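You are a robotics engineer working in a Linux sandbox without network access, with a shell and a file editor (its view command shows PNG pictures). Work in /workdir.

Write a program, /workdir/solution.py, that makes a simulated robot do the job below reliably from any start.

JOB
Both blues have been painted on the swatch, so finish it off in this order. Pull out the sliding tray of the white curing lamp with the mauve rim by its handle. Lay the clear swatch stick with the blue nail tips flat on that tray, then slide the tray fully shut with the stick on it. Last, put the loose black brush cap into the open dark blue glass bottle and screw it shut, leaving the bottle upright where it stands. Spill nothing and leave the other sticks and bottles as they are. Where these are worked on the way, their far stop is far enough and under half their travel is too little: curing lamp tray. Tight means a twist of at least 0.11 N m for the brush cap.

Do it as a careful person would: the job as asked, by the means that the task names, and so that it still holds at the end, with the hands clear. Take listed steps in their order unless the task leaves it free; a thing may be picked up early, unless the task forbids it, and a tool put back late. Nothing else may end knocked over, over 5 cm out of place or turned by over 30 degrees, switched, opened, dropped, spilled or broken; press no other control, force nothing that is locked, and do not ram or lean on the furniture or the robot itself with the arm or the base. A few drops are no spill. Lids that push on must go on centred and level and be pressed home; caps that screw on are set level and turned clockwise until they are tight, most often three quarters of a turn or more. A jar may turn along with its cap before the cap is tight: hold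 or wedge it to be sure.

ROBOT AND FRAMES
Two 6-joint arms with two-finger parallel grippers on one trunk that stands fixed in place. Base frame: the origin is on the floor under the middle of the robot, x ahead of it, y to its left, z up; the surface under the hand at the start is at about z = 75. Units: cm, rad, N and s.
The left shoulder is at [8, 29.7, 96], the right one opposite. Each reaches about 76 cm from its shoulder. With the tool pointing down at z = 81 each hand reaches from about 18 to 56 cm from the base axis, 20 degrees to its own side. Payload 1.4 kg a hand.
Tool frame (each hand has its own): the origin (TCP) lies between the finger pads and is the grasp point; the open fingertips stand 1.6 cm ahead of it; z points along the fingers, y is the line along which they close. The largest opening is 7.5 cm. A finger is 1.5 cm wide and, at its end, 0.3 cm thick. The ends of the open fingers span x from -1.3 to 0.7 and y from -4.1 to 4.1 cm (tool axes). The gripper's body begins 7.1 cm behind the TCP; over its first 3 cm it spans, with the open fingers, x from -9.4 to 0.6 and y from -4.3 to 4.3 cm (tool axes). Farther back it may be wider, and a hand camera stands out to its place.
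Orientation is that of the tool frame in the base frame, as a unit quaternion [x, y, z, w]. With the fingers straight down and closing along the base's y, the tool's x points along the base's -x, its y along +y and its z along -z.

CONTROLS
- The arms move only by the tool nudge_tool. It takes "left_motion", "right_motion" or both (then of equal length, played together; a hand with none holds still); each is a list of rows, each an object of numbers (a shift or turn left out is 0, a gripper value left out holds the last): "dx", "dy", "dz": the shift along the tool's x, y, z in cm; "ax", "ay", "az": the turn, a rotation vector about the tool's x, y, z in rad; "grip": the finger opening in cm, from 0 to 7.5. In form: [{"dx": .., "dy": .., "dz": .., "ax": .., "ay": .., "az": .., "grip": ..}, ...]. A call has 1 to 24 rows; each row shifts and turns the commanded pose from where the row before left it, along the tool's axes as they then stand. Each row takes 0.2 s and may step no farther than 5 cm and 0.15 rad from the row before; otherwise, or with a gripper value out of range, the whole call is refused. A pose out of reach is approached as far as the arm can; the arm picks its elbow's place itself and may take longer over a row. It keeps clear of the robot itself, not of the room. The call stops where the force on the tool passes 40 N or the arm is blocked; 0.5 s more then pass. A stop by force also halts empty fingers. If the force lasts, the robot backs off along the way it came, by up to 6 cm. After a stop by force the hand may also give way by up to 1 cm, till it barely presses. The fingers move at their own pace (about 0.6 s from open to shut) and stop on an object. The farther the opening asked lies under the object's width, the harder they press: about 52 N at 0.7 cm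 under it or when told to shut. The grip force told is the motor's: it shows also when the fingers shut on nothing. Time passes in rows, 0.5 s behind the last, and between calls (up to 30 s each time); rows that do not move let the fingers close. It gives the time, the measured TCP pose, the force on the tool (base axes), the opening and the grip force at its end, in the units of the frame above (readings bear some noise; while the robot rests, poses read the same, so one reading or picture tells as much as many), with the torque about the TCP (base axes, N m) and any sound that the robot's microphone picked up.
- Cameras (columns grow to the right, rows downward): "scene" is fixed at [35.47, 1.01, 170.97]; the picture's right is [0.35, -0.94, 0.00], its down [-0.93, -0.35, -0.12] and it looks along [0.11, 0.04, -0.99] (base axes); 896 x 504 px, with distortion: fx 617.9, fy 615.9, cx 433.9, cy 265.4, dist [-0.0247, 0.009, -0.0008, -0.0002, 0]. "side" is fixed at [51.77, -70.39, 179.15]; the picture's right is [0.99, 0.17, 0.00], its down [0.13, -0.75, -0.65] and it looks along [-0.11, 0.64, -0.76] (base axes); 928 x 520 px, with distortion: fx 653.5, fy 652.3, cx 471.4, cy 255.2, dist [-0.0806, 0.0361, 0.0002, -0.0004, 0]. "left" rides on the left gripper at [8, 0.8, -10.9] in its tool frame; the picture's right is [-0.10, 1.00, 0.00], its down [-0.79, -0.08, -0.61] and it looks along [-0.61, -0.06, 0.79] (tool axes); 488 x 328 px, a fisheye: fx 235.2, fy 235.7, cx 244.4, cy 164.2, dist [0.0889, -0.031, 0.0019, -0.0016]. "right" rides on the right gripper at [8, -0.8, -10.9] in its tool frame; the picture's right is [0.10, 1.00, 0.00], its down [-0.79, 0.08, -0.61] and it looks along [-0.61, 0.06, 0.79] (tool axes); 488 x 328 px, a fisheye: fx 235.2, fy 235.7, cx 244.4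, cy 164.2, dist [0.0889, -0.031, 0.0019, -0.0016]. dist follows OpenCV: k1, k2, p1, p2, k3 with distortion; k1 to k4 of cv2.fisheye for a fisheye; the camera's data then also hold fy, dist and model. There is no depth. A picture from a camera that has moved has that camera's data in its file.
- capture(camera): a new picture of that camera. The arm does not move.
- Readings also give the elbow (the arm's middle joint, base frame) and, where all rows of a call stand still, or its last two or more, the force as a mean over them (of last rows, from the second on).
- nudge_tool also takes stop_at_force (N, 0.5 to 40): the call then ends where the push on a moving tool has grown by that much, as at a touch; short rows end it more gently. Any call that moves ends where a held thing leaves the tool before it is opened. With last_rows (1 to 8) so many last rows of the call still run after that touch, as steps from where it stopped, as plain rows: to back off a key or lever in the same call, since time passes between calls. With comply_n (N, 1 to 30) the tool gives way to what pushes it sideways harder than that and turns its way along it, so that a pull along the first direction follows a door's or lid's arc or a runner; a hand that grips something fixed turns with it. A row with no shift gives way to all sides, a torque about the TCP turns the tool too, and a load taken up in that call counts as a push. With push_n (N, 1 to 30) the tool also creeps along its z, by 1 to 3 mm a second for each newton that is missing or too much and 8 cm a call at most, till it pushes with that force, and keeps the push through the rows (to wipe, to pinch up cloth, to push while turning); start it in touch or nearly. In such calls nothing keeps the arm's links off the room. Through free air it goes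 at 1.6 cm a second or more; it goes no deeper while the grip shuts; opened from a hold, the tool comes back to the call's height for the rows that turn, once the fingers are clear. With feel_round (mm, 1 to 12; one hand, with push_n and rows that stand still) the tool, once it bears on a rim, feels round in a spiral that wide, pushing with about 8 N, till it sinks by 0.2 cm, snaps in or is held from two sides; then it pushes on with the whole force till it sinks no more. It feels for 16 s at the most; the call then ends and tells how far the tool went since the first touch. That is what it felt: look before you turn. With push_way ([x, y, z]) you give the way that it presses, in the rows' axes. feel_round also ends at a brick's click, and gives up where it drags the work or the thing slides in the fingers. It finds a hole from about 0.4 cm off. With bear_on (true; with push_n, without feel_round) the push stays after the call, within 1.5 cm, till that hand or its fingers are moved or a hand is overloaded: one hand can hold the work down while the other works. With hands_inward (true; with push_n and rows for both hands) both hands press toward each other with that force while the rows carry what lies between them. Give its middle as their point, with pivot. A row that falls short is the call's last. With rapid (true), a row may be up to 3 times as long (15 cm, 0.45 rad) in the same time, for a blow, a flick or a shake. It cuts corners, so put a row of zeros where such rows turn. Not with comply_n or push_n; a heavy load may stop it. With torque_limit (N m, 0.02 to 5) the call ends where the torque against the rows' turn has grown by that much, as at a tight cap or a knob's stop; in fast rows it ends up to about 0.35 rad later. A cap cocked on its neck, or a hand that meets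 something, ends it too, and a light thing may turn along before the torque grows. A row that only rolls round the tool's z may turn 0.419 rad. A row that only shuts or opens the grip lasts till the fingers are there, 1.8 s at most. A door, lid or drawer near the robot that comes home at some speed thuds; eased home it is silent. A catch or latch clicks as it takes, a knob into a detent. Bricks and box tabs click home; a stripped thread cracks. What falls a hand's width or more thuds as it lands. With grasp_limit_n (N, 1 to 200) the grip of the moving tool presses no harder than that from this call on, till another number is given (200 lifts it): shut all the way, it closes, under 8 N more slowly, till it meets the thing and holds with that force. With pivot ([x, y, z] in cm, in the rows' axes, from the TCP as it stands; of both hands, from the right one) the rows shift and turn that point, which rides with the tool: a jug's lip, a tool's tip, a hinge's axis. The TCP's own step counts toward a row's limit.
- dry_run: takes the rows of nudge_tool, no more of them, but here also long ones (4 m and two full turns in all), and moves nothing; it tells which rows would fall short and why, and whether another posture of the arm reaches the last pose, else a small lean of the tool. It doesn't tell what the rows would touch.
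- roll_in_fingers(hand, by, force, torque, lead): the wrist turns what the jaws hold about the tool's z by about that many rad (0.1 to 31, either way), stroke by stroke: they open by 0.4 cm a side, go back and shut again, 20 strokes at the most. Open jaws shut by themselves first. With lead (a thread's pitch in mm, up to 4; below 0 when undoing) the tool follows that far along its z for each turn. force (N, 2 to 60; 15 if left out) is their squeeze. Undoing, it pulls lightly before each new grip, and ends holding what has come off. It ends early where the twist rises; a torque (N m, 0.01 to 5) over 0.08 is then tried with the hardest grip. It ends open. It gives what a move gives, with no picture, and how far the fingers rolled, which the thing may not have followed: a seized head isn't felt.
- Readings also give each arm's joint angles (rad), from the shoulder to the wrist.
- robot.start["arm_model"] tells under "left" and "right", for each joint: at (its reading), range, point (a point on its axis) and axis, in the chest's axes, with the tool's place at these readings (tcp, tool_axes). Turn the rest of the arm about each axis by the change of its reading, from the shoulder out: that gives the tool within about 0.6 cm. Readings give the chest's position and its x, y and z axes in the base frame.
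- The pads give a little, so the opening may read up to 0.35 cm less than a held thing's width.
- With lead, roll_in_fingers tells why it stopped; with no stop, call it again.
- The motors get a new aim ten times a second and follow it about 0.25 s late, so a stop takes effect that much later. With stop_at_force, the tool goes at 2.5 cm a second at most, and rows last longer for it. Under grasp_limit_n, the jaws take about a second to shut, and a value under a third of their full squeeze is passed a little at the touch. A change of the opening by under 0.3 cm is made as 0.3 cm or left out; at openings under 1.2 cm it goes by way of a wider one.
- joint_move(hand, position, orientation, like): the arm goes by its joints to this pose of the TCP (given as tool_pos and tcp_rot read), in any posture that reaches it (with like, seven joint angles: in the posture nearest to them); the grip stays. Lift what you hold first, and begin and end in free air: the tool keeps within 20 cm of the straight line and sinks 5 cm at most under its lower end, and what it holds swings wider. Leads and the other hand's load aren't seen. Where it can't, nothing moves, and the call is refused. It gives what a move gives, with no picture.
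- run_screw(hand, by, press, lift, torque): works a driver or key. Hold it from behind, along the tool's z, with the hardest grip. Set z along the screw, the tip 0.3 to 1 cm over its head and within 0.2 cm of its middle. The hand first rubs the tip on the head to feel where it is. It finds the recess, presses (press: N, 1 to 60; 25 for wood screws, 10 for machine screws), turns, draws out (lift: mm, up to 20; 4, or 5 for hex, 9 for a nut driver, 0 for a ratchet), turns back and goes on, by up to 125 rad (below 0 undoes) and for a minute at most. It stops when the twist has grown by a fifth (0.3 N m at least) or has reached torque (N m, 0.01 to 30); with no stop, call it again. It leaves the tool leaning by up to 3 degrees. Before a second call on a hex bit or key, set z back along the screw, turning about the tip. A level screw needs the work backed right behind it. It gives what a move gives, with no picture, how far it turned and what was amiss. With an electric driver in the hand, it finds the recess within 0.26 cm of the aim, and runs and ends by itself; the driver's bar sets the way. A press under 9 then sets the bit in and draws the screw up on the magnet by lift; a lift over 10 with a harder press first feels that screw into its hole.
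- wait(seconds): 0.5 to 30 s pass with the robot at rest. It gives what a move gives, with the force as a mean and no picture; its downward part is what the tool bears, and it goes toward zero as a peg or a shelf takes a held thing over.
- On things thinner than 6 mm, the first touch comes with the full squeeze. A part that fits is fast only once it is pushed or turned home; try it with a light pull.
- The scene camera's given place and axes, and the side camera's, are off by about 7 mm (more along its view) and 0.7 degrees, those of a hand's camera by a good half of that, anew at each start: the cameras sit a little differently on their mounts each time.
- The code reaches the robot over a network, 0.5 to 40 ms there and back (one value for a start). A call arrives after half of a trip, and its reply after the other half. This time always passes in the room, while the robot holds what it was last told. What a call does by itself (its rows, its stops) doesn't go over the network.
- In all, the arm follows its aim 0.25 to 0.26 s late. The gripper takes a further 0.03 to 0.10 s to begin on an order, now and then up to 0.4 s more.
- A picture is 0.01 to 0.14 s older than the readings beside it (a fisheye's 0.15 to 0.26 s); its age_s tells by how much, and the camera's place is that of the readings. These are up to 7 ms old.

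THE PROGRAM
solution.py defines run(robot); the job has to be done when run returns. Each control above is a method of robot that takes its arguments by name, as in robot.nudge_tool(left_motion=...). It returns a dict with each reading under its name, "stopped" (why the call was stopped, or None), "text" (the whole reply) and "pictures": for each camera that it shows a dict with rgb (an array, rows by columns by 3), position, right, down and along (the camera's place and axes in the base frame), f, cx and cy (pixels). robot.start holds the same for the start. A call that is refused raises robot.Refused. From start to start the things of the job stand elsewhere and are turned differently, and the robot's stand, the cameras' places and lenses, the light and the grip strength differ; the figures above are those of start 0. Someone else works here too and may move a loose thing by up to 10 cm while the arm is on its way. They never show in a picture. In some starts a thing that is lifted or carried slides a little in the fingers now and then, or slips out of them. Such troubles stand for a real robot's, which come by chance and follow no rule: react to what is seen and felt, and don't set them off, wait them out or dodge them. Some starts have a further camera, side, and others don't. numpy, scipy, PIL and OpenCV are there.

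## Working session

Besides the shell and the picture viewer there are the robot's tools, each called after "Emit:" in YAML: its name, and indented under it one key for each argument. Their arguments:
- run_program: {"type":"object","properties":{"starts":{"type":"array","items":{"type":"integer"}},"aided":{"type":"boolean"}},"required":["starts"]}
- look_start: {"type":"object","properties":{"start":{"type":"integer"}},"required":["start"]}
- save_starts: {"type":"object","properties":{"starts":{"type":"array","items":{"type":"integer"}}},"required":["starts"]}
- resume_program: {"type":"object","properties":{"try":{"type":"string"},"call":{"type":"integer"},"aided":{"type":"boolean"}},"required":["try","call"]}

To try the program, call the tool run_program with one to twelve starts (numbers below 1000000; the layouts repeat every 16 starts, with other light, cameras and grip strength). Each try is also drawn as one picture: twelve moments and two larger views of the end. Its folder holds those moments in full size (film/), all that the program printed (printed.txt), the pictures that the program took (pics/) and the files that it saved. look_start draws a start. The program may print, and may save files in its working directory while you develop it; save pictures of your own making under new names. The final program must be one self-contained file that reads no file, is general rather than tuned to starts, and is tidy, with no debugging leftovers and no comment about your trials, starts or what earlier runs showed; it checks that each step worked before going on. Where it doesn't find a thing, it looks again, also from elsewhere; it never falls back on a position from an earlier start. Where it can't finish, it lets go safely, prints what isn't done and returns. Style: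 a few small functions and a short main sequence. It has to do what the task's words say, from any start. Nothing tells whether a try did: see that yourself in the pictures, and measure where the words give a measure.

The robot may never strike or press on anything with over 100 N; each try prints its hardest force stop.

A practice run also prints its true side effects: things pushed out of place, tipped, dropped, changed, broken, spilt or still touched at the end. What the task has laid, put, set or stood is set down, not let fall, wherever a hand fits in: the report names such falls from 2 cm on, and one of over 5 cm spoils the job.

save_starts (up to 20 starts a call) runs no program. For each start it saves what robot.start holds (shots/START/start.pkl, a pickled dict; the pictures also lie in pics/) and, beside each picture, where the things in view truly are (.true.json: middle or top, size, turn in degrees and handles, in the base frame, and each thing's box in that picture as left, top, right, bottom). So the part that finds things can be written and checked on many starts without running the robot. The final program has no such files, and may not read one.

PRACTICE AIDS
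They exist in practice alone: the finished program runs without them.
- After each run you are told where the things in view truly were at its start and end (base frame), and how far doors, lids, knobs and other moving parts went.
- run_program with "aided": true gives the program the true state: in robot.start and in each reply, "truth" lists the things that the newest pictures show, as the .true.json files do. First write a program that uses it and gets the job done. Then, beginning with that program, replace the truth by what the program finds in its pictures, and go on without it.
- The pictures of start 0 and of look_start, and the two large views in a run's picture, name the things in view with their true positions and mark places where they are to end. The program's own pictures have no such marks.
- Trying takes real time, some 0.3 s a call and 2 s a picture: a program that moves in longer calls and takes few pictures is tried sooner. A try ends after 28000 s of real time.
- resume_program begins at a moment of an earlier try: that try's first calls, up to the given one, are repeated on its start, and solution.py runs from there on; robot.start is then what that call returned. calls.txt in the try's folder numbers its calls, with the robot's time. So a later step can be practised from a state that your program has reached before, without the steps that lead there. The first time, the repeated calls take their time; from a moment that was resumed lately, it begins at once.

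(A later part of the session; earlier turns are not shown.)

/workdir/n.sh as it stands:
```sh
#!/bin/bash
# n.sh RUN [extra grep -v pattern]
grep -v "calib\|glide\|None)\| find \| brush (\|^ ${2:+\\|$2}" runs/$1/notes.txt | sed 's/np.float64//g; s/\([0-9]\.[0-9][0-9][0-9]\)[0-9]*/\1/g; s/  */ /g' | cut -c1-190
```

Emit:
run_program:
  starts: [214,220,221,222,223,224,226,228,233]
  aided: true

```text
start 214: the program ran to its end; ended at 685 s after 573 calls; force stops 0; side effects: none; picture: runs/045_start214/film.png
truly, at the start (base frame, cm): curing lamp tray middle [70.7, 14.5, 76.2], slid to 0.0 (shut 0.0, open 12.5); blue swatch stick middle [35.9, 24.7, 75.2], turned 13.0 degrees; curing lamp bed top [72.0, 14.5, 76.2], turned -90.0 degrees; blue polish bottle middle [39.3, -1.8, 77.6], turned -28.0 degrees; brush cap middle [41.7, -10.2, 75.9], turned -90.0 degrees; practice tip stick middle [51.3, 40.3, 75.2], turned -90.0 degrees; thirty second button middle [67.5, 18.1, 84.3], slid to -0.0 (shut 0.0, open 0.2); sixty second button middle [67.5, 14.5, 84.3], slid to -0.0 (shut 0.0, open 0.2); ninety-nine second button middle [67.5, 10.9, 84.3], slid to -0.0 (shut 0.0, open 0.2); practice tip stick middle [54.4, 40.2, 75.2], turned -92.0 degrees; practice tip stick middle [57.5, 39.0, 75.2], turned -89.0 degrees; yellow swatch stick middle [59.5, -2.4, 75.3], turned 179.0 degrees; dryer fan middle [67.6, 37.5, 83.2], turned to -0.0 degrees (shut 0.0, open 360.0); brush cap middle [57.8, -22.4, 76.0], turned -47.0 degrees; gel curing lamp middle [73.0, 14.5, 79.6], turned -90.0 degrees; nail dryer middle [68.0, 37.5, 79.9], turned -90.0 degrees
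truly, at the end (base frame, cm): curing lamp tray middle [70.5, 14.6, 76.2], slid to -0.0 (shut 0.0, open 12.5); blue swatch stick middle [69.9, 14.7, 76.4], turned -56.0 degrees; blue polish bottle middle [39.1, -1.2, 77.6], turned -39.0 degrees; practice tip stick middle [51.3, 40.3, 75.2], turned -90.0 degrees; practice tip stick middle [54.4, 40.2, 75.2], turned -92.0 degrees; purple swatch stick middle [57.6, -43.5, 75.3], turned -178.0 degrees; practice tip stick middle [57.5, 39.0, 75.2], turned -89.0 degrees; pink swatch stick middle [57.8, -37.2, 75.3], turned -179.0 degrees; lint-free wipe middle [55.6, -51.6, 75.0], its own corners [[52.2, -48.7, 75.0], [52.8, -54.8, 75.0], [59.0, -54.5, 75.0], [58.4, -48.3, 75.0]], 100% lying open; orange swatch stick middle [58.2, -40.3, 75.3], turned 178.0 degrees; lint-free wipe middle [53.9, -59.1, 75.0], its own corners [[51.1, -55.6, 75.0], [50.5, -61.8, 75.1], [56.7, -62.6, 75.0], [57.3, -56.4, 75.1]], 100% lying open; brush cap middle [57.8, -22.4, 76.0], turned -47.0 degrees; green swatch stick middle [58.1, -26.3, 75.3], turned -177.0 degrees; dryer fan middle [67.6, 37.5, 83.2], turned to -0.0 degrees (shut 0.0, open 360.0); cleanser dispenser lid middle [68.2, -52.5, 85.0], turned to 0.0 degrees (shut 0.0, open 125.0)
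truly, parts that move: curing lamp tray slides from 0 (shut) to 125 (open) mm: 0 at the start, 0 to 120.4 on the way, -0 at the end; thirty second button slides from 0 (shut) to 2 (open) mm: -0 at the start, -0 to -0 on the way, -0 at the end; sixty second button slides from 0 (shut) to 2 (open) mm: -0 at the start, -0 to -0 on the way, -0 at the end; ninety-nine second button slides from 0 (shut) to 2 (open) mm: -0 at the start, -0 to -0 on the way, -0 at the end; dryer fan turns from 0 (shut) to 360 (open) degrees: -0 at the start, -0 to -0 on the way, -0 at the end; dryer switch turns from -12 (shut) to 12 (open) degrees: -12 at the start, -12 to -12 on the way, -12 at the end; cleanser dispenser lid turns from 0 (shut) to 125 (open) degrees: 0 at the start, 0 to 0 on the way, 0 at the end
Done.

start 220: the program ran to its end; ended at 792 s after 644 calls; force stops 0; side effects: none; picture: runs/045_start220/film.png
truly, at the start (base frame, cm): curing lamp tray middle [70.7, 9.5, 76.2], slid to 0.0 (shut 0.0, open 12.5); blue swatch stick middle [46.4, 11.6, 75.2], turned 104.0 degrees; curing lamp bed top [72.0, 9.5, 76.2], turned -90.0 degrees; blue polish bottle middle [35.9, -4.1, 77.6], turned -83.0 degrees; brush cap middle [41.7, -15.2, 75.9], turned -90.0 degrees; practice tip stick middle [51.3, 35.3, 75.2], turned -90.0 degrees; practice tip stick middle [54.4, 35.2, 75.2], turned -92.0 degrees; practice tip stick middle [57.5, 34.0, 75.2], turned -89.0 degrees; yellow swatch stick middle [59.5, -7.4, 75.3], turned 179.0 degrees; thirty second button middle [67.5, 13.1, 84.3], slid to -0.0 (shut 0.0, open 0.2); brush cap middle [57.8, -27.4, 76.0], turned -47.0 degrees; sixty second button middle [67.5, 9.5, 84.3], slid to -0.0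 (shut 0.0, open 0.2); dryer fan middle [67.6, 32.5, 83.2], turned to -0.0 degrees (shut 0.0, open 360.0); ninety-nine second button middle [67.5, 5.9, 84.3], slid to -0.0 (shut 0.0, open 0.2); green swatch stick middle [58.1, -31.3, 75.3], turned -177.0 degrees; nail dryer middle [68.0, 32.5, 79.9], turned -90.0 degrees
truly, at the end (base frame, cm): curing lamp tray middle [70.7, 9.6, 76.2], slid to 0.0 (shut 0.0, open 12.5); blue swatch stick middle [70.6, 10.0, 76.4], turned 122.0 degrees; curing lamp bed top [72.0, 9.6, 76.2], turned -91.0 degrees; blue polish bottle middle [36.0, -3.9, 77.6], turned -81.0 degrees; practice tip stick middle [51.3, 35.3, 75.2], turned -90.0 degrees; practice tip stick middle [54.4, 35.2, 75.2], turned -92.0 degrees; pink swatch stick middle [57.8, -42.2, 75.3], turned -179.0 degrees; purple swatch stick middle [57.6, -48.5, 75.3], turned -178.0 degrees; orange swatch stick middle [58.2, -45.3, 75.3], turned 178.0 degrees; practice tip stick middle [57.5, 34.0, 75.2], turned -89.0 degrees; brush cap middle [57.8, -27.4, 76.0], turned -47.0 degrees; green swatch stick middle [58.1, -31.3, 75.3], turned -177.0 degrees; lint-free wipe middle [55.6, -56.6, 75.0], its own corners [[52.2, -53.7, 75.0], [52.8, -59.9, 75.0], [59.0, -59.5, 75.0], [58.4, -53.3, 75.0]], 100% lying open; lint-free wipe middle [53.9, -64.1, 75.0], its own corners [[51.1, -60.6, 75.0], [50.5, -66.8, 75.1], [56.7, -67.6, 75.0], [57.3, -61.4, 75.1]], 100% lying open; brush cap middle [36.0, -3.9, 79.2], turned 2.0 degrees; dryer fan middle [67.6, 32.5, 83.2], turned to -0.0 degrees (shut 0.0, open 360.0)
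truly, parts that move: curing lamp tray slides from 0 (shut) to 125 (open) mm: 0 at the start, 0 to 120 on the way, 0 at the end; thirty second button slides from 0 (shut) to 2 (open) mm: -0 at the start, -0 to -0 on the way, -0 at the end; sixty second button slides from 0 (shut) to 2 (open) mm: -0 at the start, -0 to -0 on the way, -0 at the end; dryer fan turns from 0 (shut) to 360 (open) degrees: -0 at the start, -0 to -0 on the way, -0 at the end; ninety-nine second button slides from 0 (shut) to 2 (open) mm: -0 at the start, -0 to -0 on the way, -0 at the end; dryer switch turns from -12 (shut) to 12 (open) degrees: -12 at the start, -12 to -12 on the way, -12 at the end
Done.

start 221: the program ran to its end; ended at 972 s after 757 calls; force stops 0; side effects: none; picture: runs/045_start221/film.png
truly, at the start (base frame, cm): curing lamp tray middle [70.7, 9.5, 76.2], slid to 0.0 (shut 0.0, open 12.5); blue swatch stick middle [44.6, 18.4, 75.2], turned 121.0 degrees; curing lamp bed top [72.0, 9.5, 76.2], turned -90.0 degrees; blue polish bottle middle [37.5, -18.3, 77.6], turned 55.0 degrees; brush cap middle [41.7, -15.2, 75.9], turned -90.0 degrees; yellow swatch stick middle [59.5, -7.4, 75.3], turned 179.0 degrees; brush cap middle [57.8, -27.4, 76.0], turned -47.0 degrees; practice tip stick middle [51.3, 35.3, 75.2], turned -90.0 degrees; green swatch stick middle [58.1, -31.3, 75.3], turned -177.0 degrees; thirty second button middle [67.5, 13.1, 84.3], slid to -0.0 (shut 0.0, open 0.2); sixty second button middle [67.5, 9.5, 84.3], slid to -0.0 (shut 0.0, open 0.2); ninety-nine second button middle [67.5, 5.9, 84.3], slid to -0.0 (shut 0.0, open 0.2); practice tip stick middle [54.4, 35.2, 75.2], turned -92.0 degrees; practice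 tip stick middle [57.5, 34.0, 75.2], turned -89.0 degrees; blue gel bottle middle [65.4, -28.9, 77.7], turned -4.0 degrees; flowered work mat middle [65.8, -28.0, 75.1], turned -90.0 degrees
truly, at the end (base frame, cm): curing lamp tray middle [70.5, 9.6, 76.2], slid to 0.0 (shut 0.0, open 12.5); blue swatch stick middle [70.0, 9.8, 76.4], turned 125.0 degrees; curing lamp bed top [71.8, 9.6, 76.2], turned -90.0 degrees; blue polish bottle middle [37.4, -17.8, 77.6], turned 56.0 degrees; brush cap middle [37.4, -17.8, 79.2], turned 1.0 degrees; practice tip stick middle [51.3, 35.3, 75.2], turned -90.0 degrees; practice tip stick middle [54.4, 35.2, 75.2], turned -92.0 degrees; pink swatch stick middle [57.8, -42.2, 75.3], turned -179.0 degrees; purple swatch stick middle [57.6, -48.5, 75.3], turned -178.0 degrees; orange swatch stick middle [58.2, -45.3, 75.3], turned 178.0 degrees; practice tip stick middle [57.5, 34.0, 75.2], turned -89.0 degrees; brush cap middle [57.8, -27.4, 76.0], turned -47.0 degrees; green swatch stick middle [58.1, -31.3, 75.3], turned -177.0 degrees; lint-free wipe middle [55.6, -56.6, 75.0], its own corners [[52.2, -53.7, 75.0], [52.8, -59.9, 75.0], [59.0, -59.5, 75.0], [58.4, -53.3, 75.0]], 100% lying open; lint-free wipe middle [53.9, -64.1, 75.0], its own corners [[51.1, -60.6, 75.0], [50.5, -66.8, 75.1], [56.7, -67.6, 75.0], [57.3, -61.4, 75.1]], 100% lying open; dryer fan middle [67.6, 32.5, 83.2], turned to -0.0 degrees (shut 0.0, open 360.0)
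truly, parts that move: curing lamp tray slides from 0 (shut) to 125 (open) mm: 0 at the start, 0 to 125 on the way, 0 at the end; thirty second button slides from 0 (shut) to 2 (open) mm: -0 at the start, -0 to -0 on the way, -0 at the end; sixty second button slides from 0 (shut) to 2 (open) mm: -0 at the start, -0 to -0 on the way, -0 at the end; ninety-nine second button slides from 0 (shut) to 2 (open) mm: -0 at the start, -0 to -0 on the way, -0 at the end; dryer fan turns from 0 (shut) to 360 (open) degrees: -0 at the start, -0 to -0 on the way, -0 at the end; dryer switch turns from -12 (shut) to 12 (open) degrees: -12 at the start, -12 to -12 on the way, -12 at the end
Done.

start 222: the program ran to its end; ended at 719 s after 593 calls; force stops 0; side effects: none; picture: runs/045_start222/film.png
truly, at the start (base frame, cm): curing lamp tray middle [70.7, 9.5, 76.2], slid to 0.0 (shut 0.0, open 12.5); blue swatch stick middle [27.3, 14.4, 75.2], turned 125.0 degrees; curing lamp bed top [72.0, 9.5, 76.2], turned -90.0 degrees; blue polish bottle middle [40.8, -3.5, 77.6], turned 19.0 degrees; brush cap middle [41.7, -15.2, 75.9], turned -90.0 degrees; practice tip stick middle [51.3, 35.3, 75.2], turned -90.0 degrees; practice tip stick middle [54.4, 35.2, 75.2], turned -92.0 degrees; practice tip stick middle [57.5, 34.0, 75.2], turned -89.0 degrees; thirty second button middle [67.5, 13.1, 84.3], slid to -0.0 (shut 0.0, open 0.2); sixty second button middle [67.5, 9.5, 84.3], slid to -0.0 (shut 0.0, open 0.2); dryer fan middle [67.6, 32.5, 83.2], turned to -0.0 degrees (shut 0.0, open 360.0); ninety-nine second button middle [67.5, 5.9, 84.3], slid to -0.0 (shut 0.0, open 0.2); yellow swatch stick middle [59.5, -7.4, 75.3], turned 179.0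 degrees; nail dryer middle [68.0, 32.5, 79.9], turned -90.0 degrees; dryer switch middle [72.4, 26.7, 76.8], turned to -12.0 degrees (shut -12.0, open 12.0); brush cap middle [57.8, -27.4, 76.0], turned -47.0 degrees
truly, at the end (base frame, cm): curing lamp tray middle [70.6, 9.5, 76.2], slid to -0.0 (shut 0.0, open 12.5); blue swatch stick middle [69.4, 11.8, 76.4], turned -49.0 degrees; curing lamp bed top [71.9, 9.6, 76.2], turned -90.0 degrees; blue polish bottle middle [40.7, -3.0, 77.6], turned 21.0 degrees; practice tip stick middle [51.3, 35.3, 75.2], turned -90.0 degrees; practice tip stick middle [54.4, 35.2, 75.2], turned -92.0 degrees; pink swatch stick middle [57.8, -42.2, 75.3], turned -179.0 degrees; orange swatch stick middle [58.2, -45.3, 75.3], turned 178.0 degrees; purple swatch stick middle [57.6, -48.5, 75.3], turned -178.0 degrees; brush cap middle [57.8, -27.4, 76.0], turned -47.0 degrees; practice tip stick middle [57.5, 34.0, 75.2], turned -89.0 degrees; green swatch stick middle [58.1, -31.3, 75.3], turned -177.0 degrees; lint-free wipe middle [55.6, -56.6, 75.0], its own corners [[52.2, -53.7, 75.0], [52.8, -59.9, 75.0], [59.0, -59.5, 75.0], [58.4, -53.3, 75.0]], 100% lying open; lint-free wipe middle [53.9, -64.1, 75.0], its own corners [[51.1, -60.6, 75.0], [50.5, -66.8, 75.1], [56.7, -67.6, 75.0], [57.3, -61.4, 75.1]], 100% lying open; dryer fan middle [67.6, 32.5, 83.2], turned to -0.0 degrees (shut 0.0, open 360.0); spray bottle middle [61.6, 72.0, 100.5], turned -160.0 degrees
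truly, parts that move: curing lamp tray slides from 0 (shut) to 125 (open) mm: 0 at the start, 0 to 124.3 on the way, -0 at the end; thirty second button slides from 0 (shut) to 2 (open) mm: -0 at the start, -0 to -0 on the way, -0 at the end; sixty second button slides from 0 (shut) to 2 (open) mm: -0 at the start, -0 to -0 on the way, -0 at the end; dryer fan turns from 0 (shut) to 360 (open) degrees: -0 at the start, -0 to -0 on the way, -0 at the end; ninety-nine second button slides from 0 (shut) to 2 (open) mm: -0 at the start, -0 to -0 on the way, -0 at the end; dryer switch turns from -12 (shut) to 12 (open) degrees: -12 at the start, -12 to -12 on the way, -12 at the end
Done.

start 223: the program ran to its end; ended at 843 s after 685 calls; force stops 0; side effects: none; picture: runs/045_start223/film.png
truly, at the start (base frame, cm): curing lamp tray middle [65.7, 9.5, 76.2], slid to 0.0 (shut 0.0, open 12.5); blue swatch stick middle [39.5, 5.4, 75.2], turned 152.0 degrees; curing lamp bed top [67.0, 9.5, 76.2], turned -90.0 degrees; blue polish bottle middle [42.4, -20.7, 77.6], turned -96.0 degrees; brush cap middle [36.7, -15.2, 75.9], turned -90.0 degrees; brush cap middle [52.8, -27.4, 76.0], turned -47.0 degrees; yellow swatch stick middle [54.5, -7.4, 75.3], turned 179.0 degrees; green swatch stick middle [53.1, -31.3, 75.3], turned -177.0 degrees; blue gel bottle middle [60.4, -28.9, 77.7], turned -4.0 degrees; practice tip stick middle [46.3, 35.3, 75.2], turned -90.0 degrees; thirty second button middle [62.5, 13.1, 84.3], slid to -0.0 (shut 0.0, open 0.2); sixty second button middle [62.5, 9.5, 84.3], slid to -0.0 (shut 0.0, open 0.2); flowered work mat middle [60.8, -28.0, 75.1], turned -90.0 degrees; ninety-nine second button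 middle [62.5, 5.9, 84.3], slid to -0.0 (shut 0.0, open 0.2); practice tip stick middle [49.4, 35.2, 75.2], turned -92.0 degrees; brush cap middle [67.5, -22.4, 79.3], turned -102.0 degrees
truly, at the end (base frame, cm): curing lamp tray middle [65.8, 9.6, 76.2], slid to -0.0 (shut 0.0, open 12.5); blue swatch stick middle [65.4, 9.0, 76.4], turned 134.0 degrees; blue polish bottle middle [42.3, -20.0, 77.6], turned -94.0 degrees; practice tip stick middle [46.3, 35.3, 75.2], turned -90.0 degrees; brush cap middle [42.3, -20.0, 79.2], turned -11.0 degrees; practice tip stick middle [49.4, 35.2, 75.2], turned -92.0 degrees; pink swatch stick middle [52.8, -42.2, 75.3], turned -179.0 degrees; orange swatch stick middle [53.2, -45.3, 75.3], turned 178.0 degrees; purple swatch stick middle [52.6, -48.5, 75.3], turned -178.0 degrees; practice tip stick middle [52.5, 34.0, 75.2], turned -89.0 degrees; brush cap middle [52.8, -27.4, 76.0], turned -47.0 degrees; green swatch stick middle [53.1, -31.3, 75.3], turned -177.0 degrees; lint-free wipe middle [50.6, -56.6, 75.0], its own corners [[47.2, -53.7, 75.0], [47.8, -59.9, 75.0], [54.0, -59.5, 75.0], [53.4, -53.3, 75.0]], 100% lying open; dryer fan middle [62.6, 32.5, 83.2], turned to -0.0 degrees (shut 0.0, open 360.0); lint-free wipe middle [48.9, -64.1, 75.0], its own corners [[46.1, -60.6, 75.0], [45.5, -66.8, 75.1], [51.7, -67.6, 75.0], [52.3, -61.4, 75.1]], 100% lying open; brush cap middle [63.1, -34.6, 79.3], turned -117.0 degrees
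truly, parts that move: curing lamp tray slides from 0 (shut) to 125 (open) mm: 0 at the start, 0 to 125 on the way, -0 at the end; thirty second button slides from 0 (shut) to 2 (open) mm: -0 at the start, -0 to -0 on the way, -0 at the end; sixty second button slides from 0 (shut) to 2 (open) mm: -0 at the start, -0 to -0 on the way, -0 at the end; ninety-nine second button slides from 0 (shut) to 2 (open) mm: -0 at the start, -0 to -0 on the way, -0 at the end; dryer fan turns from 0 (shut) to 360 (open) degrees: -0 at the start, -0 to -0 on the way, -0 at the end; dryer switch turns from -12 (shut) to 12 (open) degrees: -12 at the start, -12 to -12 on the way, -12 at the end
Done.

start 224: the program ran to its end; ended at 733 s after 583 calls; force stops 0; side effects: none; picture: runs/045_start224/film.png
truly, at the start (base frame, cm): curing lamp tray middle [70.7, 14.5, 76.2], slid to 0.0 (shut 0.0, open 12.5); blue swatch stick middle [45.8, 19.4, 75.2], turned -151.0 degrees; curing lamp bed top [72.0, 14.5, 76.2], turned -90.0 degrees; blue polish bottle middle [46.3, 1.4, 77.6], turned -166.0 degrees; brush cap middle [41.7, -10.2, 75.9], turned -90.0 degrees; practice tip stick middle [51.3, 40.3, 75.2], turned -90.0 degrees; thirty second button middle [67.5, 18.1, 84.3], slid to -0.0 (shut 0.0, open 0.2); sixty second button middle [67.5, 14.5, 84.3], slid to -0.0 (shut 0.0, open 0.2); practice tip stick middle [54.4, 40.2, 75.2], turned -92.0 degrees; ninety-nine second button middle [67.5, 10.9, 84.3], slid to -0.0 (shut 0.0, open 0.2); practice tip stick middle [57.5, 39.0, 75.2], turned -89.0 degrees; yellow swatch stick middle [59.5, -2.4, 75.3], turned 179.0 degrees; dryer fan middle [67.6, 37.5, 83.2], turned to -0.0 degrees (shut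 0.0, open 360.0); brush cap middle [57.8, -22.4, 76.0], turned -47.0 degrees; nail dryer middle [68.0, 37.5, 79.9], turned -90.0 degrees; gel curing lamp middle [73.0, 14.5, 79.6], turned -90.0 degrees
truly, at the end (base frame, cm): curing lamp tray middle [70.4, 14.7, 76.2], slid to -0.0 (shut 0.0, open 12.5); blue swatch stick middle [75.1, 13.7, 76.4], turned 116.0 degrees; blue polish bottle middle [46.2, 1.8, 77.6], turned -167.0 degrees; practice tip stick middle [51.3, 40.3, 75.2], turned -90.0 degrees; practice tip stick middle [54.4, 40.2, 75.2], turned -92.0 degrees; purple swatch stick middle [57.6, -43.5, 75.3], turned -178.0 degrees; pink swatch stick middle [57.8, -37.2, 75.3], turned -179.0 degrees; orange swatch stick middle [58.2, -40.3, 75.3], turned 178.0 degrees; lint-free wipe middle [55.6, -51.6, 75.0], its own corners [[52.2, -48.7, 75.0], [52.8, -54.9, 75.0], [59.0, -54.5, 75.0], [58.4, -48.3, 75.0]], 100% lying open; practice tip stick middle [57.5, 39.0, 75.2], turned -89.0 degrees; lint-free wipe middle [53.9, -59.1, 75.0], its own corners [[51.1, -55.6, 75.0], [50.5, -61.8, 75.1], [56.7, -62.6, 75.0], [57.3, -56.4, 75.1]], 100% lying open; brush cap middle [57.8, -22.4, 76.0], turned -47.0 degrees; green swatch stick middle [58.1, -26.3, 75.3], turned -177.0 degrees; dryer fan middle [67.6, 37.5, 83.2], turned to -0.0 degrees (shut 0.0, open 360.0); cleanser dispenser lid middle [68.2, -52.5, 85.0], turned to 0.0 degrees (shut 0.0, open 125.0)
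truly, parts that move: curing lamp tray slides from 0 (shut) to 125 (open) mm: 0 at the start, 0 to 119.3 on the way, -0 at the end; thirty second button slides from 0 (shut) to 2 (open) mm: -0 at the start, -0 to -0 on the way, -0 at the end; sixty second button slides from 0 (shut) to 2 (open) mm: -0 at the start, -0 to -0 on the way, -0 at the end; ninety-nine second button slides from 0 (shut) to 2 (open) mm: -0 at the start, -0 to -0 on the way, -0 at the end; dryer fan turns from 0 (shut) to 360 (open) degrees: -0 at the start, -0 to -0 on the way, -0 at the end; dryer switch turns from -12 (shut) to 12 (open) degrees: -12 at the start, -12 to -12 on the way, -12 at the end; cleanser dispenser lid turns from 0 (shut) to 125 (open) degrees: 0 at the start, 0 to 0 on the way, 0 at the end
Done.

start 226: the program ran to its end; ended at 745 s after 598 calls; force stops 0; side effects: none; picture: runs/045_start226/film.png
truly, at the start (base frame, cm): curing lamp tray middle [70.7, 9.5, 76.2], slid to 0.0 (shut 0.0, open 12.5); blue swatch stick middle [32.1, 6.1, 75.2], turned -165.0 degrees; blue polish bottle middle [43.3, -6.2, 77.6], turned 44.0 degrees; brush cap middle [41.7, -15.2, 75.9], turned -90.0 degrees; yellow swatch stick middle [59.5, -7.4, 75.3], turned 179.0 degrees; practice tip stick middle [51.3, 35.3, 75.2], turned -90.0 degrees; brush cap middle [57.8, -27.4, 76.0], turned -47.0 degrees; practice tip stick middle [54.4, 35.2, 75.2], turned -92.0 degrees; green swatch stick middle [58.1, -31.3, 75.3], turned -177.0 degrees; practice tip stick middle [57.5, 34.0, 75.2], turned -89.0 degrees; ninety-nine second button middle [67.5, 5.9, 84.3], slid to -0.0 (shut 0.0, open 0.2); blue gel bottle middle [65.4, -28.9, 77.7], turned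 -4.0 degrees; spray bottle middle [61.6, 72.0, 100.5], turned -160.0 degrees; sixty second button middle [67.5, 9.5, 84.3], slid to -0.0 (shut 0.0, open 0.2); flowered work mat middle [65.8, -28.0, 75.1], turned -90.0 degrees
truly, at the end (base frame, cm): curing lamp tray middle [70.8, 9.5, 76.2], slid to 0.0 (shut 0.0, open 12.5); blue swatch stick middle [71.2, 9.7, 76.4], turned 131.0 degrees; curing lamp bed top [72.1, 9.4, 76.2], turned -91.0 degrees; blue polish bottle middle [43.6, -6.0, 77.6], turned 34.0 degrees; practice tip stick middle [51.3, 35.3, 75.2], turned -90.0 degrees; practice tip stick middle [54.4, 35.2, 75.2], turned -92.0 degrees; pink swatch stick middle [57.8, -42.2, 75.3], turned -179.0 degrees; purple swatch stick middle [57.6, -48.5, 75.3], turned -178.0 degrees; orange swatch stick middle [58.2, -45.3, 75.3], turned 178.0 degrees; brush cap middle [57.8, -27.4, 76.0], turned -47.0 degrees; practice tip stick middle [57.5, 34.0, 75.2], turned -89.0 degrees; green swatch stick middle [58.1, -31.3, 75.3], turned -177.0 degrees; lint-free wipe middle [55.6, -56.6, 75.0], its own corners [[52.2, -53.7, 75.0], [52.8, -59.9, 75.0], [59.0, -59.5, 75.0], [58.4, -53.3, 75.0]], 100% lying open; lint-free wipe middle [53.9, -64.1, 75.0], its own corners [[51.1, -60.6, 75.0], [50.5, -66.8, 75.1], [56.7, -67.6, 75.0], [57.3, -61.4, 75.1]], 100% lying open; brush cap middle [43.6, -6.0, 79.2], turned -10.0 degrees; dryer fan middle [67.6, 32.5, 83.2], turned to -0.0 degrees (shut 0.0, open 360.0)
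truly, parts that move: curing lamp tray slides from 0 (shut) to 125 (open) mm: 0 at the start, 0 to 117.4 on the way, 0 at the end; ninety-nine second button slides from 0 (shut) to 2 (open) mm: -0 at the start, -0 to -0 on the way, -0 at the end; sixty second button slides from 0 (shut) to 2 (open) mm: -0 at the start, -0 to -0 on the way, -0 at the end; dryer fan turns from 0 (shut) to 360 (open) degrees: -0 at the start, -0 to -0 on the way, -0 at the end; thirty second button slides from 0 (shut) to 2 (open) mm: -0 at the start, -0 to -0 on the way, -0 at the end; dryer switch turns from -12 (shut) to 12 (open) degrees: -12 at the start, -12 to -12 on the way, -12 at the end
Done.

start 228: the program ran to its end; ended at 638 s after 543 calls; force stops 0; side effects: none; picture: runs/045_start228/film.png
truly, at the start (base frame, cm): curing lamp tray middle [70.7, 9.5, 76.2], slid to 0.0 (shut 0.0, open 12.5); blue swatch stick middle [34.0, 10.5, 75.2], turned 149.0 degrees; curing lamp bed top [72.0, 9.5, 76.2], turned -90.0 degrees; blue polish bottle middle [31.8, -7.5, 77.6], turned 12.0 degrees; brush cap middle [41.7, -15.2, 75.9], turned -90.0 degrees; yellow swatch stick middle [59.5, -7.4, 75.3], turned 179.0 degrees; brush cap middle [57.8, -27.4, 76.0], turned -47.0 degrees; practice tip stick middle [51.3, 35.3, 75.2], turned -90.0 degrees; thirty second button middle [67.5, 13.1, 84.3], slid to -0.0 (shut 0.0, open 0.2); sixty second button middle [67.5, 9.5, 84.3], slid to -0.0 (shut 0.0, open 0.2); practice tip stick middle [54.4, 35.2, 75.2], turned -92.0 degrees; ninety-nine second button middle [67.5, 5.9, 84.3], slid to -0.0 (shut 0.0, open 0.2); green swatch stick middle [58.1, -31.3, 75.3], turned -177.0 degrees; practice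 tip stick middle [57.5, 34.0, 75.2], turned -89.0 degrees; blue gel bottle middle [65.4, -28.9, 77.7], turned -4.0 degrees; dryer fan middle [67.6, 32.5, 83.2], turned to -0.0 degrees (shut 0.0, open 360.0)
truly, at the end (base frame, cm): curing lamp tray middle [70.9, 9.4, 76.2], slid to 0.0 (shut 0.0, open 12.5); blue swatch stick middle [70.3, 9.7, 76.4], turned 124.0 degrees; curing lamp bed top [72.2, 9.4, 76.2], turned -91.0 degrees; blue polish bottle middle [32.0, -7.0, 77.6], turned -2.0 degrees; practice tip stick middle [51.3, 35.3, 75.2], turned -90.0 degrees; practice tip stick middle [54.4, 35.2, 75.2], turned -92.0 degrees; pink swatch stick middle [57.8, -42.2, 75.3], turned -179.0 degrees; purple swatch stick middle [57.6, -48.5, 75.3], turned -178.0 degrees; orange swatch stick middle [58.2, -45.3, 75.3], turned 178.0 degrees; brush cap middle [57.8, -27.4, 76.0], turned -47.0 degrees; brush cap middle [32.0, -7.0, 79.2], turned -14.0 degrees; practice tip stick middle [57.5, 34.0, 75.2], turned -89.0 degrees; green swatch stick middle [58.1, -31.3, 75.3], turned -177.0 degrees; lint-free wipe middle [55.6, -56.6, 75.0], its own corners [[52.2, -53.7, 75.0], [52.8, -59.9, 75.0], [59.0, -59.5, 75.0], [58.4, -53.3, 75.0]], 100% lying open; lint-free wipe middle [53.9, -64.1, 75.0], its own corners [[51.1, -60.6, 75.0], [50.5, -66.8, 75.1], [56.7, -67.6, 75.0], [57.3, -61.4, 75.1]], 100% lying open; dryer fan middle [67.6, 32.5, 83.2], turned to -0.0 degrees (shut 0.0, open 360.0)
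truly, parts that move: curing lamp tray slides from 0 (shut) to 125 (open) mm: 0 at the start, 0 to 122.4 on the way, 0 at the end; thirty second button slides from 0 (shut) to 2 (open) mm: -0 at the start, -0 to -0 on the way, -0 at the end; sixty second button slides from 0 (shut) to 2 (open) mm: -0 at the start, -0 to -0 on the way, -0 at the end; ninety-nine second button slides from 0 (shut) to 2 (open) mm: -0 at the start, -0 to -0 on the way, -0 at the end; dryer fan turns from 0 (shut) to 360 (open) degrees: -0 at the start, -0 to -0 on the way, -0 at the end; dryer switch turns from -12 (shut) to 12 (open) degrees: -12 at the start, -12 to -12 on the way, -12 at the end
Done.

start 233: the program ran to its end; ended at 778 s after 660 calls; force stops 0; side effects: none; picture: runs/045_start233/film.png
truly, at the start (base frame, cm): curing lamp tray middle [65.7, 9.5, 76.2], slid to 0.0 (shut 0.0, open 12.5); blue swatch stick middle [23.9, 11.5, 75.2], turned 34.0 degrees; blue polish bottle middle [35.9, -10.5, 77.6], turned -10.0 degrees; brush cap middle [36.7, -15.2, 75.9], turned -90.0 degrees; yellow swatch stick middle [54.5, -7.4, 75.3], turned 179.0 degrees; thirty second button middle [62.5, 13.1, 84.3], slid to -0.0 (shut 0.0, open 0.2); practice tip stick middle [46.3, 35.3, 75.2], turned -90.0 degrees; sixty second button middle [62.5, 9.5, 84.3], slid to -0.0 (shut 0.0, open 0.2); ninety-nine second button middle [62.5, 5.9, 84.3], slid to -0.0 (shut 0.0, open 0.2); practice tip stick middle [49.4, 35.2, 75.2], turned -92.0 degrees; brush cap middle [52.8, -27.4, 76.0], turned -47.0 degrees; practice tip stick middle [52.5, 34.0, 75.2], turned -89.0 degrees; dryer fan middle [62.6, 32.5, 83.2], turned to -0.0 degrees (shut 0.0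, open 360.0); green swatch stick middle [53.1, -31.3, 75.3], turned -177.0 degrees; nail dryer middle [63.0, 32.5, 79.9], turned -90.0 degrees; gel curing lamp middle [68.0, 9.5, 79.6], turned -90.0 degrees
truly, at the end (base frame, cm): curing lamp tray middle [65.6, 9.5, 76.2], slid to 0.0 (shut 0.0, open 12.5); blue swatch stick middle [65.3, 9.5, 76.4], turned 126.0 degrees; curing lamp bed top [66.9, 9.5, 76.2], turned -91.0 degrees; blue polish bottle middle [36.2, -10.2, 77.6], turned -7.0 degrees; practice tip stick middle [46.3, 35.3, 75.2], turned -90.0 degrees; practice tip stick middle [49.4, 35.2, 75.2], turned -92.0 degrees; pink swatch stick middle [52.8, -42.2, 75.3], turned -179.0 degrees; orange swatch stick middle [53.2, -45.3, 75.3], turned 178.0 degrees; purple swatch stick middle [52.6, -48.5, 75.3], turned -178.0 degrees; practice tip stick middle [52.5, 34.0, 75.2], turned -89.0 degrees; brush cap middle [52.8, -27.4, 76.0], turned -47.0 degrees; green swatch stick middle [53.1, -31.3, 75.3], turned -177.0 degrees; lint-free wipe middle [50.6, -56.6, 75.0], its own corners [[47.2, -53.7, 75.0], [47.8, -59.9, 75.0], [54.0, -59.5, 75.0], [53.4, -53.3, 75.0]], 100% lying open; brush cap middle [36.2, -10.2, 79.2], turned -26.0 degrees; lint-free wipe middle [48.9, -64.1, 75.0], its own corners [[46.1, -60.6, 75.0], [45.5, -66.8, 75.1], [51.7, -67.6, 75.0], [52.3, -61.4, 75.1]], 100% lying open; dryer fan middle [62.6, 32.5, 83.2], turned to -0.0 degrees (shut 0.0, open 360.0)
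truly, parts that move: curing lamp tray slides from 0 (shut) to 125 (open) mm: 0 at the start, 0 to 120.6 on the way, 0 at the end; thirty second button slides from 0 (shut) to 2 (open) mm: -0 at the start, -0 to -0 on the way, -0 at the end; sixty second button slides from 0 (shut) to 2 (open) mm: -0 at the start, -0 to -0 on the way, -0 at the end; ninety-nine second button slides from 0 (shut) to 2 (open) mm: -0 at the start, -0 to -0 on the way, -0 at the end; dryer fan turns from 0 (shut) to 360 (open) degrees: -0 at the start, -0 to -0 on the way, -0 at the end; dryer switch turns from -12 (shut) to 12 (open) degrees: -12 at the start, -12 to -12 on the way, -12 at the end
Done.
```

```bash
cd /workdir && ./s.sh 045 && ./n.sh 045_start224 "bear\|lower\|settle" | sed -n 1,45p
```

```text
045_start214 L6 |0 |48 p-0.25 tray 12.0 lamp 61.2 F7.6/2.2 p11.73 took0.94 bed0.00 took1.01 bed0.87 p11.77 253 thud tray -0.0 lamp 61.6 F-9.9/5.3 p-0.17 |277 took1.76 m m d0.5 d0.5 d4.7 |377 0.04 0.05 0.05 0.05 0.06 0.07 0.07 0.05 0.26 0.27 end cap [39.1, -1.2, 79.2] 82.7 0 -11.0 bottle [39.1, -1.2, 77.6] 0 -39.0
045_start220 L12 |0 |48 took1.14 p-0.29 tray 12.0 lamp 61.3 F8.4/1.6 p11.69 took1.14 bed0.84 p11.65 256 thud tray -0.0 lamp 61.8 F-9.9/4.8 p-0.13 |280 took1.75 m m d4.2 d0.7 d0.5 m m d4.5 |448 0.03 0.07 0.08 0.07 0.08 0.07 0.05 0.08 0.07 0.21 0.26 end cap [36.0, -3.9, 79.2] 82.7 0 2.0 bottle [36.0, -3.9, 77.6] 0 -81.0
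045_start221 L13 |0 |48 took1.15 p-0.33 tray 12.5 lamp 61.4 F7.4/3.1 p12.15 took1.12 bed0.82 p12.19 256 thud tray -0.0 lamp 61.6 F-8.9/4.8 p-0.21 |280 took1.77 STOP311:left tool took1.77 took1.73 m m d0.8 d0.6 d0.8 m d0.6 d0.7 d0.8 m d0.8 d0.7 d4.9 |559 0.05 0.08 0.06 0.08 0.06 0.07 0.09 0.08 0.16 0.34 0.40 end cap [37.4, -17.8, 79.2] 82.7 0 1.0 bottle [37.4, -17.8, 77.6] 0 56.0
045_start222 L14 |0 |48 p-0.34 tray 12.3 lamp 61.7 F6.9/3.2 p12.07 took1.14 STOP156:left tool took1.14 bed0.88 p12.11 254 thud tray -0.0 lamp 61.7 F-8.3/4.8 p-0.17 |279 took1.74 m m d0.7 d0.7 d4.9 |400 0.03 0.08 0.07 0.07 0.07 0.06 0.07 0.05 0.22 0.34 end cap [40.7, -3.0, 79.2] 82.7 0 0.0 bottle [40.7, -3.0, 77.6] 0 21.0
045_start223 L15 |0 |48 took0.87 p-0.21 tray 12.5 lamp 56.7 F4.8/3.6 p12.19 took1.03 STOP182:left tool bed0.83 p12.23 248 thud tray -0.0 lamp 56.8 F-7.5/4.6 p-0.25 |272 took1.79 took1.75 m m d0.7 d0.4 d4.0 m m d4.5 |475 0.06 0.08 0.08 0.09 0.11 0.08 0.10 0.07 0.08 0.10 0.20 0.43 0.44 end cap [42.3, -20.0, 79.2] 82.7 0 -11.0 bottle [42.3, -20.0, 77.6] 0 -94.0
045_start224 L0 |0 |48 took1.13 p-0.29 tray 11.9 lamp 61.0 F7.7/1.6 p11.48 took1.13 bed0.85 p11.52 253 thud tray -0.0 lamp 61.5 F-10.7/5.0 p-0.21 |278 took1.72 m m d0.7 d1.0 d5.0 |390 0.00 0.04 0.06 0.06 0.06 0.04 0.06 0.04 0.24 0.29 end cap [46.2, 1.8, 79.2] 82.7 0 -1.0 bottle [46.2, 1.8, 77.6] 0 -167.0
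045_start226 L2 |0 |48 p-0.05 tray 11.7 lamp 61.4 F7.7/3.1 p11.82 took1.12 took1.00 bed0.80 p11.82 252 thud tray -0.0 lamp 61.9 F-9.8/4.8 p-0.08 |278 took1.73 m m d0.7 d0.6 d0.5 m d4.7 |403 0.00 0.07 0.05 0.07 0.07 0.04 0.05 0.02 0.21 0.21 end cap [43.6, -6.0, 79.2] 82.7 0 -10.0 bottle [43.6, -6.0, 77.6] 0 34.0
045_start228 L4 |0 |48 p-0.21 tray 12.2 lamp 61.7 F6.1/3.3 p12.07 took1.16 bed0.83 p12.07 223 thud tray -0.0 lamp 62.0 F-7.5/4.7 p-0.09 |249 took1.75 m m d4.8 |327 0.04 0.06 0.08 0.06 0.08 0.08 0.07 0.08 0.08 0.06 0.07 0.12 0.22 0.26 end cap [32.0, -7.0, 79.2] 82.7 0 -14.0 bottle [32.0, -7.0, 77.6] 0 -2.0
045_start233 L9 |0 |48 p-0.21 tray 12.0 lamp 56.6 F6.4/3.2 p11.73 took1.03 took1.13 bed0.80 p11.81 258 thud tray -0.0 lamp 56.7 F-7.6/4.8 p-0.42 |282 took1.78 STOP313:left tool took1.76 took1.72 m m d4.3 |464 0.08 0.06 0.05 0.06 0.07 0.08 0.05 0.06 0.07 0.23 0.22 end cap [36.2, -10.2, 79.2] 82.7 0 -26.0 bottle [36.2, -10.2, 77.6] 0 -7.0
0 STEP look over the bench
48 STEP shut the stick into the lamp
63 approach swatch stick 0.865 [ 45.34 19.38 75. -151. ] [ 45.46 19.21 75. -151. ]
71 touch [ 0.1 0.03 -0.19] [-0.9 0. 4.3]
72 took 1.13 22.8 [-0.03 0.15 -0.2 ]
76 laid [38.57 25.18 74.93] [-3.8 -0.5 8.2]
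89 sight lamp's rim 0.849 [60.84 14.42 75. 0.5 ]
93 sight tray's handle 0.721 [61.13 14.38 75. 0.5 ]
93 pulled -0.289
108 slow fingers 0 0.02
119 hold [66.33 8.03 83.77] [-0.06 -0.04 -0.43] [ 0.8 -0.1 6.4]
146 LAMP all 11.93 [[49.1, 14.8, 76.1]] [-1.0, 0.0, -0.03]
146 held [66.37 8. 83.83] [-0.1 0.7 6.8]
159 sight lamp's rim 0.889 [60.09 14.55 75. 0.5 ]
163 sight tray's handle 0.809 [48.61 14.73 75. -0.5 ]
163 pulled 11.480
173 approach swatch stick 0.880 [ 37.66 27.88 75. 110. ] [ 37.58 27.88 75. 110.5 ]
181 touch [-0.11 -0.11 -0.05] [-3.4 -0.2 8.3]
182 took 1.13 23.6 [ 0.05 -0.25 -0.07]
190 laid [57.63 11.88 76.05] [1.1 1. 2.4]
198 on bed 0.850 4.584 10.009 -5.373 5.998 115.0
202 sight lamp's rim 0.883 [60.09 14.6 75. 0.5 ]
206 sight tray's handle 0.791 [48.57 14.67 75. 0. ]
206 pulled 11.520
231 hold [66.5 8.19 83.78] [ 0.17 -0.01 -0.42] [7.3 3.4 5.9]
253 KEY heard thud
256 LAMP all -0.0 [[61.5, 14.9, 76.5]] [-1.0, 0.02, 0.0]
256 held [66.5 8.12 83.74] [3.5 2.3 5.7]
269 sight lamp's rim 0.830 [60.47 14.72 75. -0.5 ]
273 sight tray's handle 0.732 [60.68 14.84 75. -0.5 ]
273 pulled -0.208
278 STEP put the cap into the bottle
293 approach brush cap 0.835 [ 39.63 -10.46 75. -0.5 ] [ 39.51 -10.42 75. -1. ]
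301 touch [ 0.09 -0.06 0.1 ] [-1.8 -2.1 6.4]
302 took 1.72 20.1 [ 0.15 -0.07 0.09]
319 side -120 25 0 ((-0.199), (2.140), (0.010))
325 side -40 20 -35 ((0.129), (2.230), (0.010))
325 miss [-0.13 0.23 0.21] offset [-0.09 0.24 2.33] lean 0.092
325 TRUE measured cap [46.2, 1.6, 86.0] 89.5 1 -180.0 bottle [46.3, 1.4, 77.6] 0 -166.0
339 side -120 25 0 ((0.099), (0.640), (3.330e-16))
345 side -40 20 -35 ((-0.139), (0.760), (0.010))
345 miss [ 0.01 -0.02 -0.04] offset [ 0.01 -0.19 0.6 ] lean -0.398
345 TRUE measured cap [46.3, 1.2, 84.3] 87.8 1 -179.0 bottle [46.3, 1.4, 77.6] 0 -166.0
356 depth 0.716
368 depth 0.973
```

```bash
cd /workdir && cat dev/calls.py; ./n.sh 045_start222 "bear\|lower\|settle" | sed -n 1,45p
```

```text
import sys; sys.path.insert(0,'/workdir')
from dev.layouts import *
def show(run,i0,i1):
    log=load(run)
    for i in range(i0,i1):
        n,k,r=log[i]
        rows=k.get('left_motion',[])
        s=[t for t in r.get('truth',[]) if t['name']=='blue swatch stick']
        print(i,n,len(rows),rows[0].get('grip','') if rows else '',{a:b for a,b in k.items() if 'motion' not in a},'t%.1f'%r['time'],r.get('left_tool_pos'),r.get('left_opening'),r.get('left_grasp_force'),(r.get('stopped') or '')[:60],r.get('heard'),(s[0]['centre'],s[0]['yaw'],s[0]['tilt']) if s else '')
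show(sys.argv[1],int(sys.argv[2]),int(sys.argv[3]))
0 STEP look over the bench
48 STEP shut the stick into the lamp
57 sight lamp's rim 0.817 [61.47 9.32 75. 1. ]
61 sight tray's handle 0.714 [61.81 9.32 75. 1.5 ]
61 pulled -0.339
76 slow fingers 0 0.0
87 hold [67.11 2.96 83.79] [ 0.16 -0.1 -0.41] [-3.9 -0.9 7.7]
114 LAMP all 12.27 [[49.4, 9.6, 75.8]] [-1.0, 0.0, -0.04]
114 held [67.2 2.97 83.87] [-2.4 -1. 7.4]
127 sight lamp's rim 0.871 [61.3 9.24 75. 1. ]
131 sight tray's handle 0.796 [49.23 9.1 75. 0.5 ]
131 pulled 12.068
146 approach swatch stick 0.886 [ 27.29 13.67 75. 125. ] [ 27.29 13.67 75. 125.5 ]
154 touch [ 0.1 -0.11 0.06] [-0.8 1.3 4.6]
155 took 1.14 22.6 [-0.02 -0.22 0.06]
156 STOP nudge_tool stopped in row 24 (left hand): the held thing left the tool; the commanded pose is now the measured one
156 
171 approach swatch stick 0.852 [ 35.21 18.17 75. -85. ] [ 35.04 18.25 75. -84.5 ]
179 touch [-0. 0.07 0.07] [-2.8 -1. 5.6]
180 took 1.14 17.8 [-0.15 0.03 0.07]
189 laid [56.54 12.03 76.14] [-0.7 0. 3.9]
197 on bed 0.876 5.340 13.439 -4.786 4.865 -49.5
201 sight lamp's rim 0.878 [61.26 9.2 75. 1. ]
205 sight tray's handle 0.788 [49.15 8.99 75. 1. ]
205 pulled 12.108
220 slow fingers 0 0.0
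231 hold [66.8 2.74 83.8 ] [-0.1 -0.16 -0.4 ] [-2.7 -1.5 8.4]
254 KEY heard thud
257 LAMP all -0.0 [[61.7, 9.5, 76.5]] [-1.0, 0.0, 0.0]
257 held [66.8 2.75 83.77] [-3.3 -0.8 8.3]
270 sight lamp's rim 0.811 [61.3 9.24 75. 1. ]
274 sight tray's handle 0.723 [61.47 9.32 75. 1. ]
274 pulled -0.171
279 STEP put the cap into the bottle
294 approach brush cap 0.831 [ 40.22 -15.79 75. -0.5 ] [ 40.22 -15.79 75. -0.5 ]
302 touch [ 0.07 -0.01 0.03] [-1.7 1.2 6.1]
303 took 1.74 12.8 [ 0.05 -0.23 0.01]
317 side -120 25 0 ((-0.05), (1.900), (-0.009))
323 side -40 20 -35 ((-0.020), (1.930), (0.020))
323 miss [-0.06 0.12 0.01] offset [-0.05 0.02 1.93] lean -1.278
323 TRUE measured cap [40.7, -3.5, 85.7] 89.2 0 179.0 bottle [40.8, -3.5, 77.6] 0 19.0
337 side -120 25 0 ((-0.05), (0.400), (0.020))
343 side -40 20 -35 ((0.129), (0.490), (0.010))
343 miss [-0.01 -0.01 0.03] offset [0.03 0.15 0.52] lean 0.584
343 TRUE measured cap [40.9, -3.4, 84.3] 87.8 0 179.0 bottle [40.8, -3.5, 77.6] 0 19.0
```

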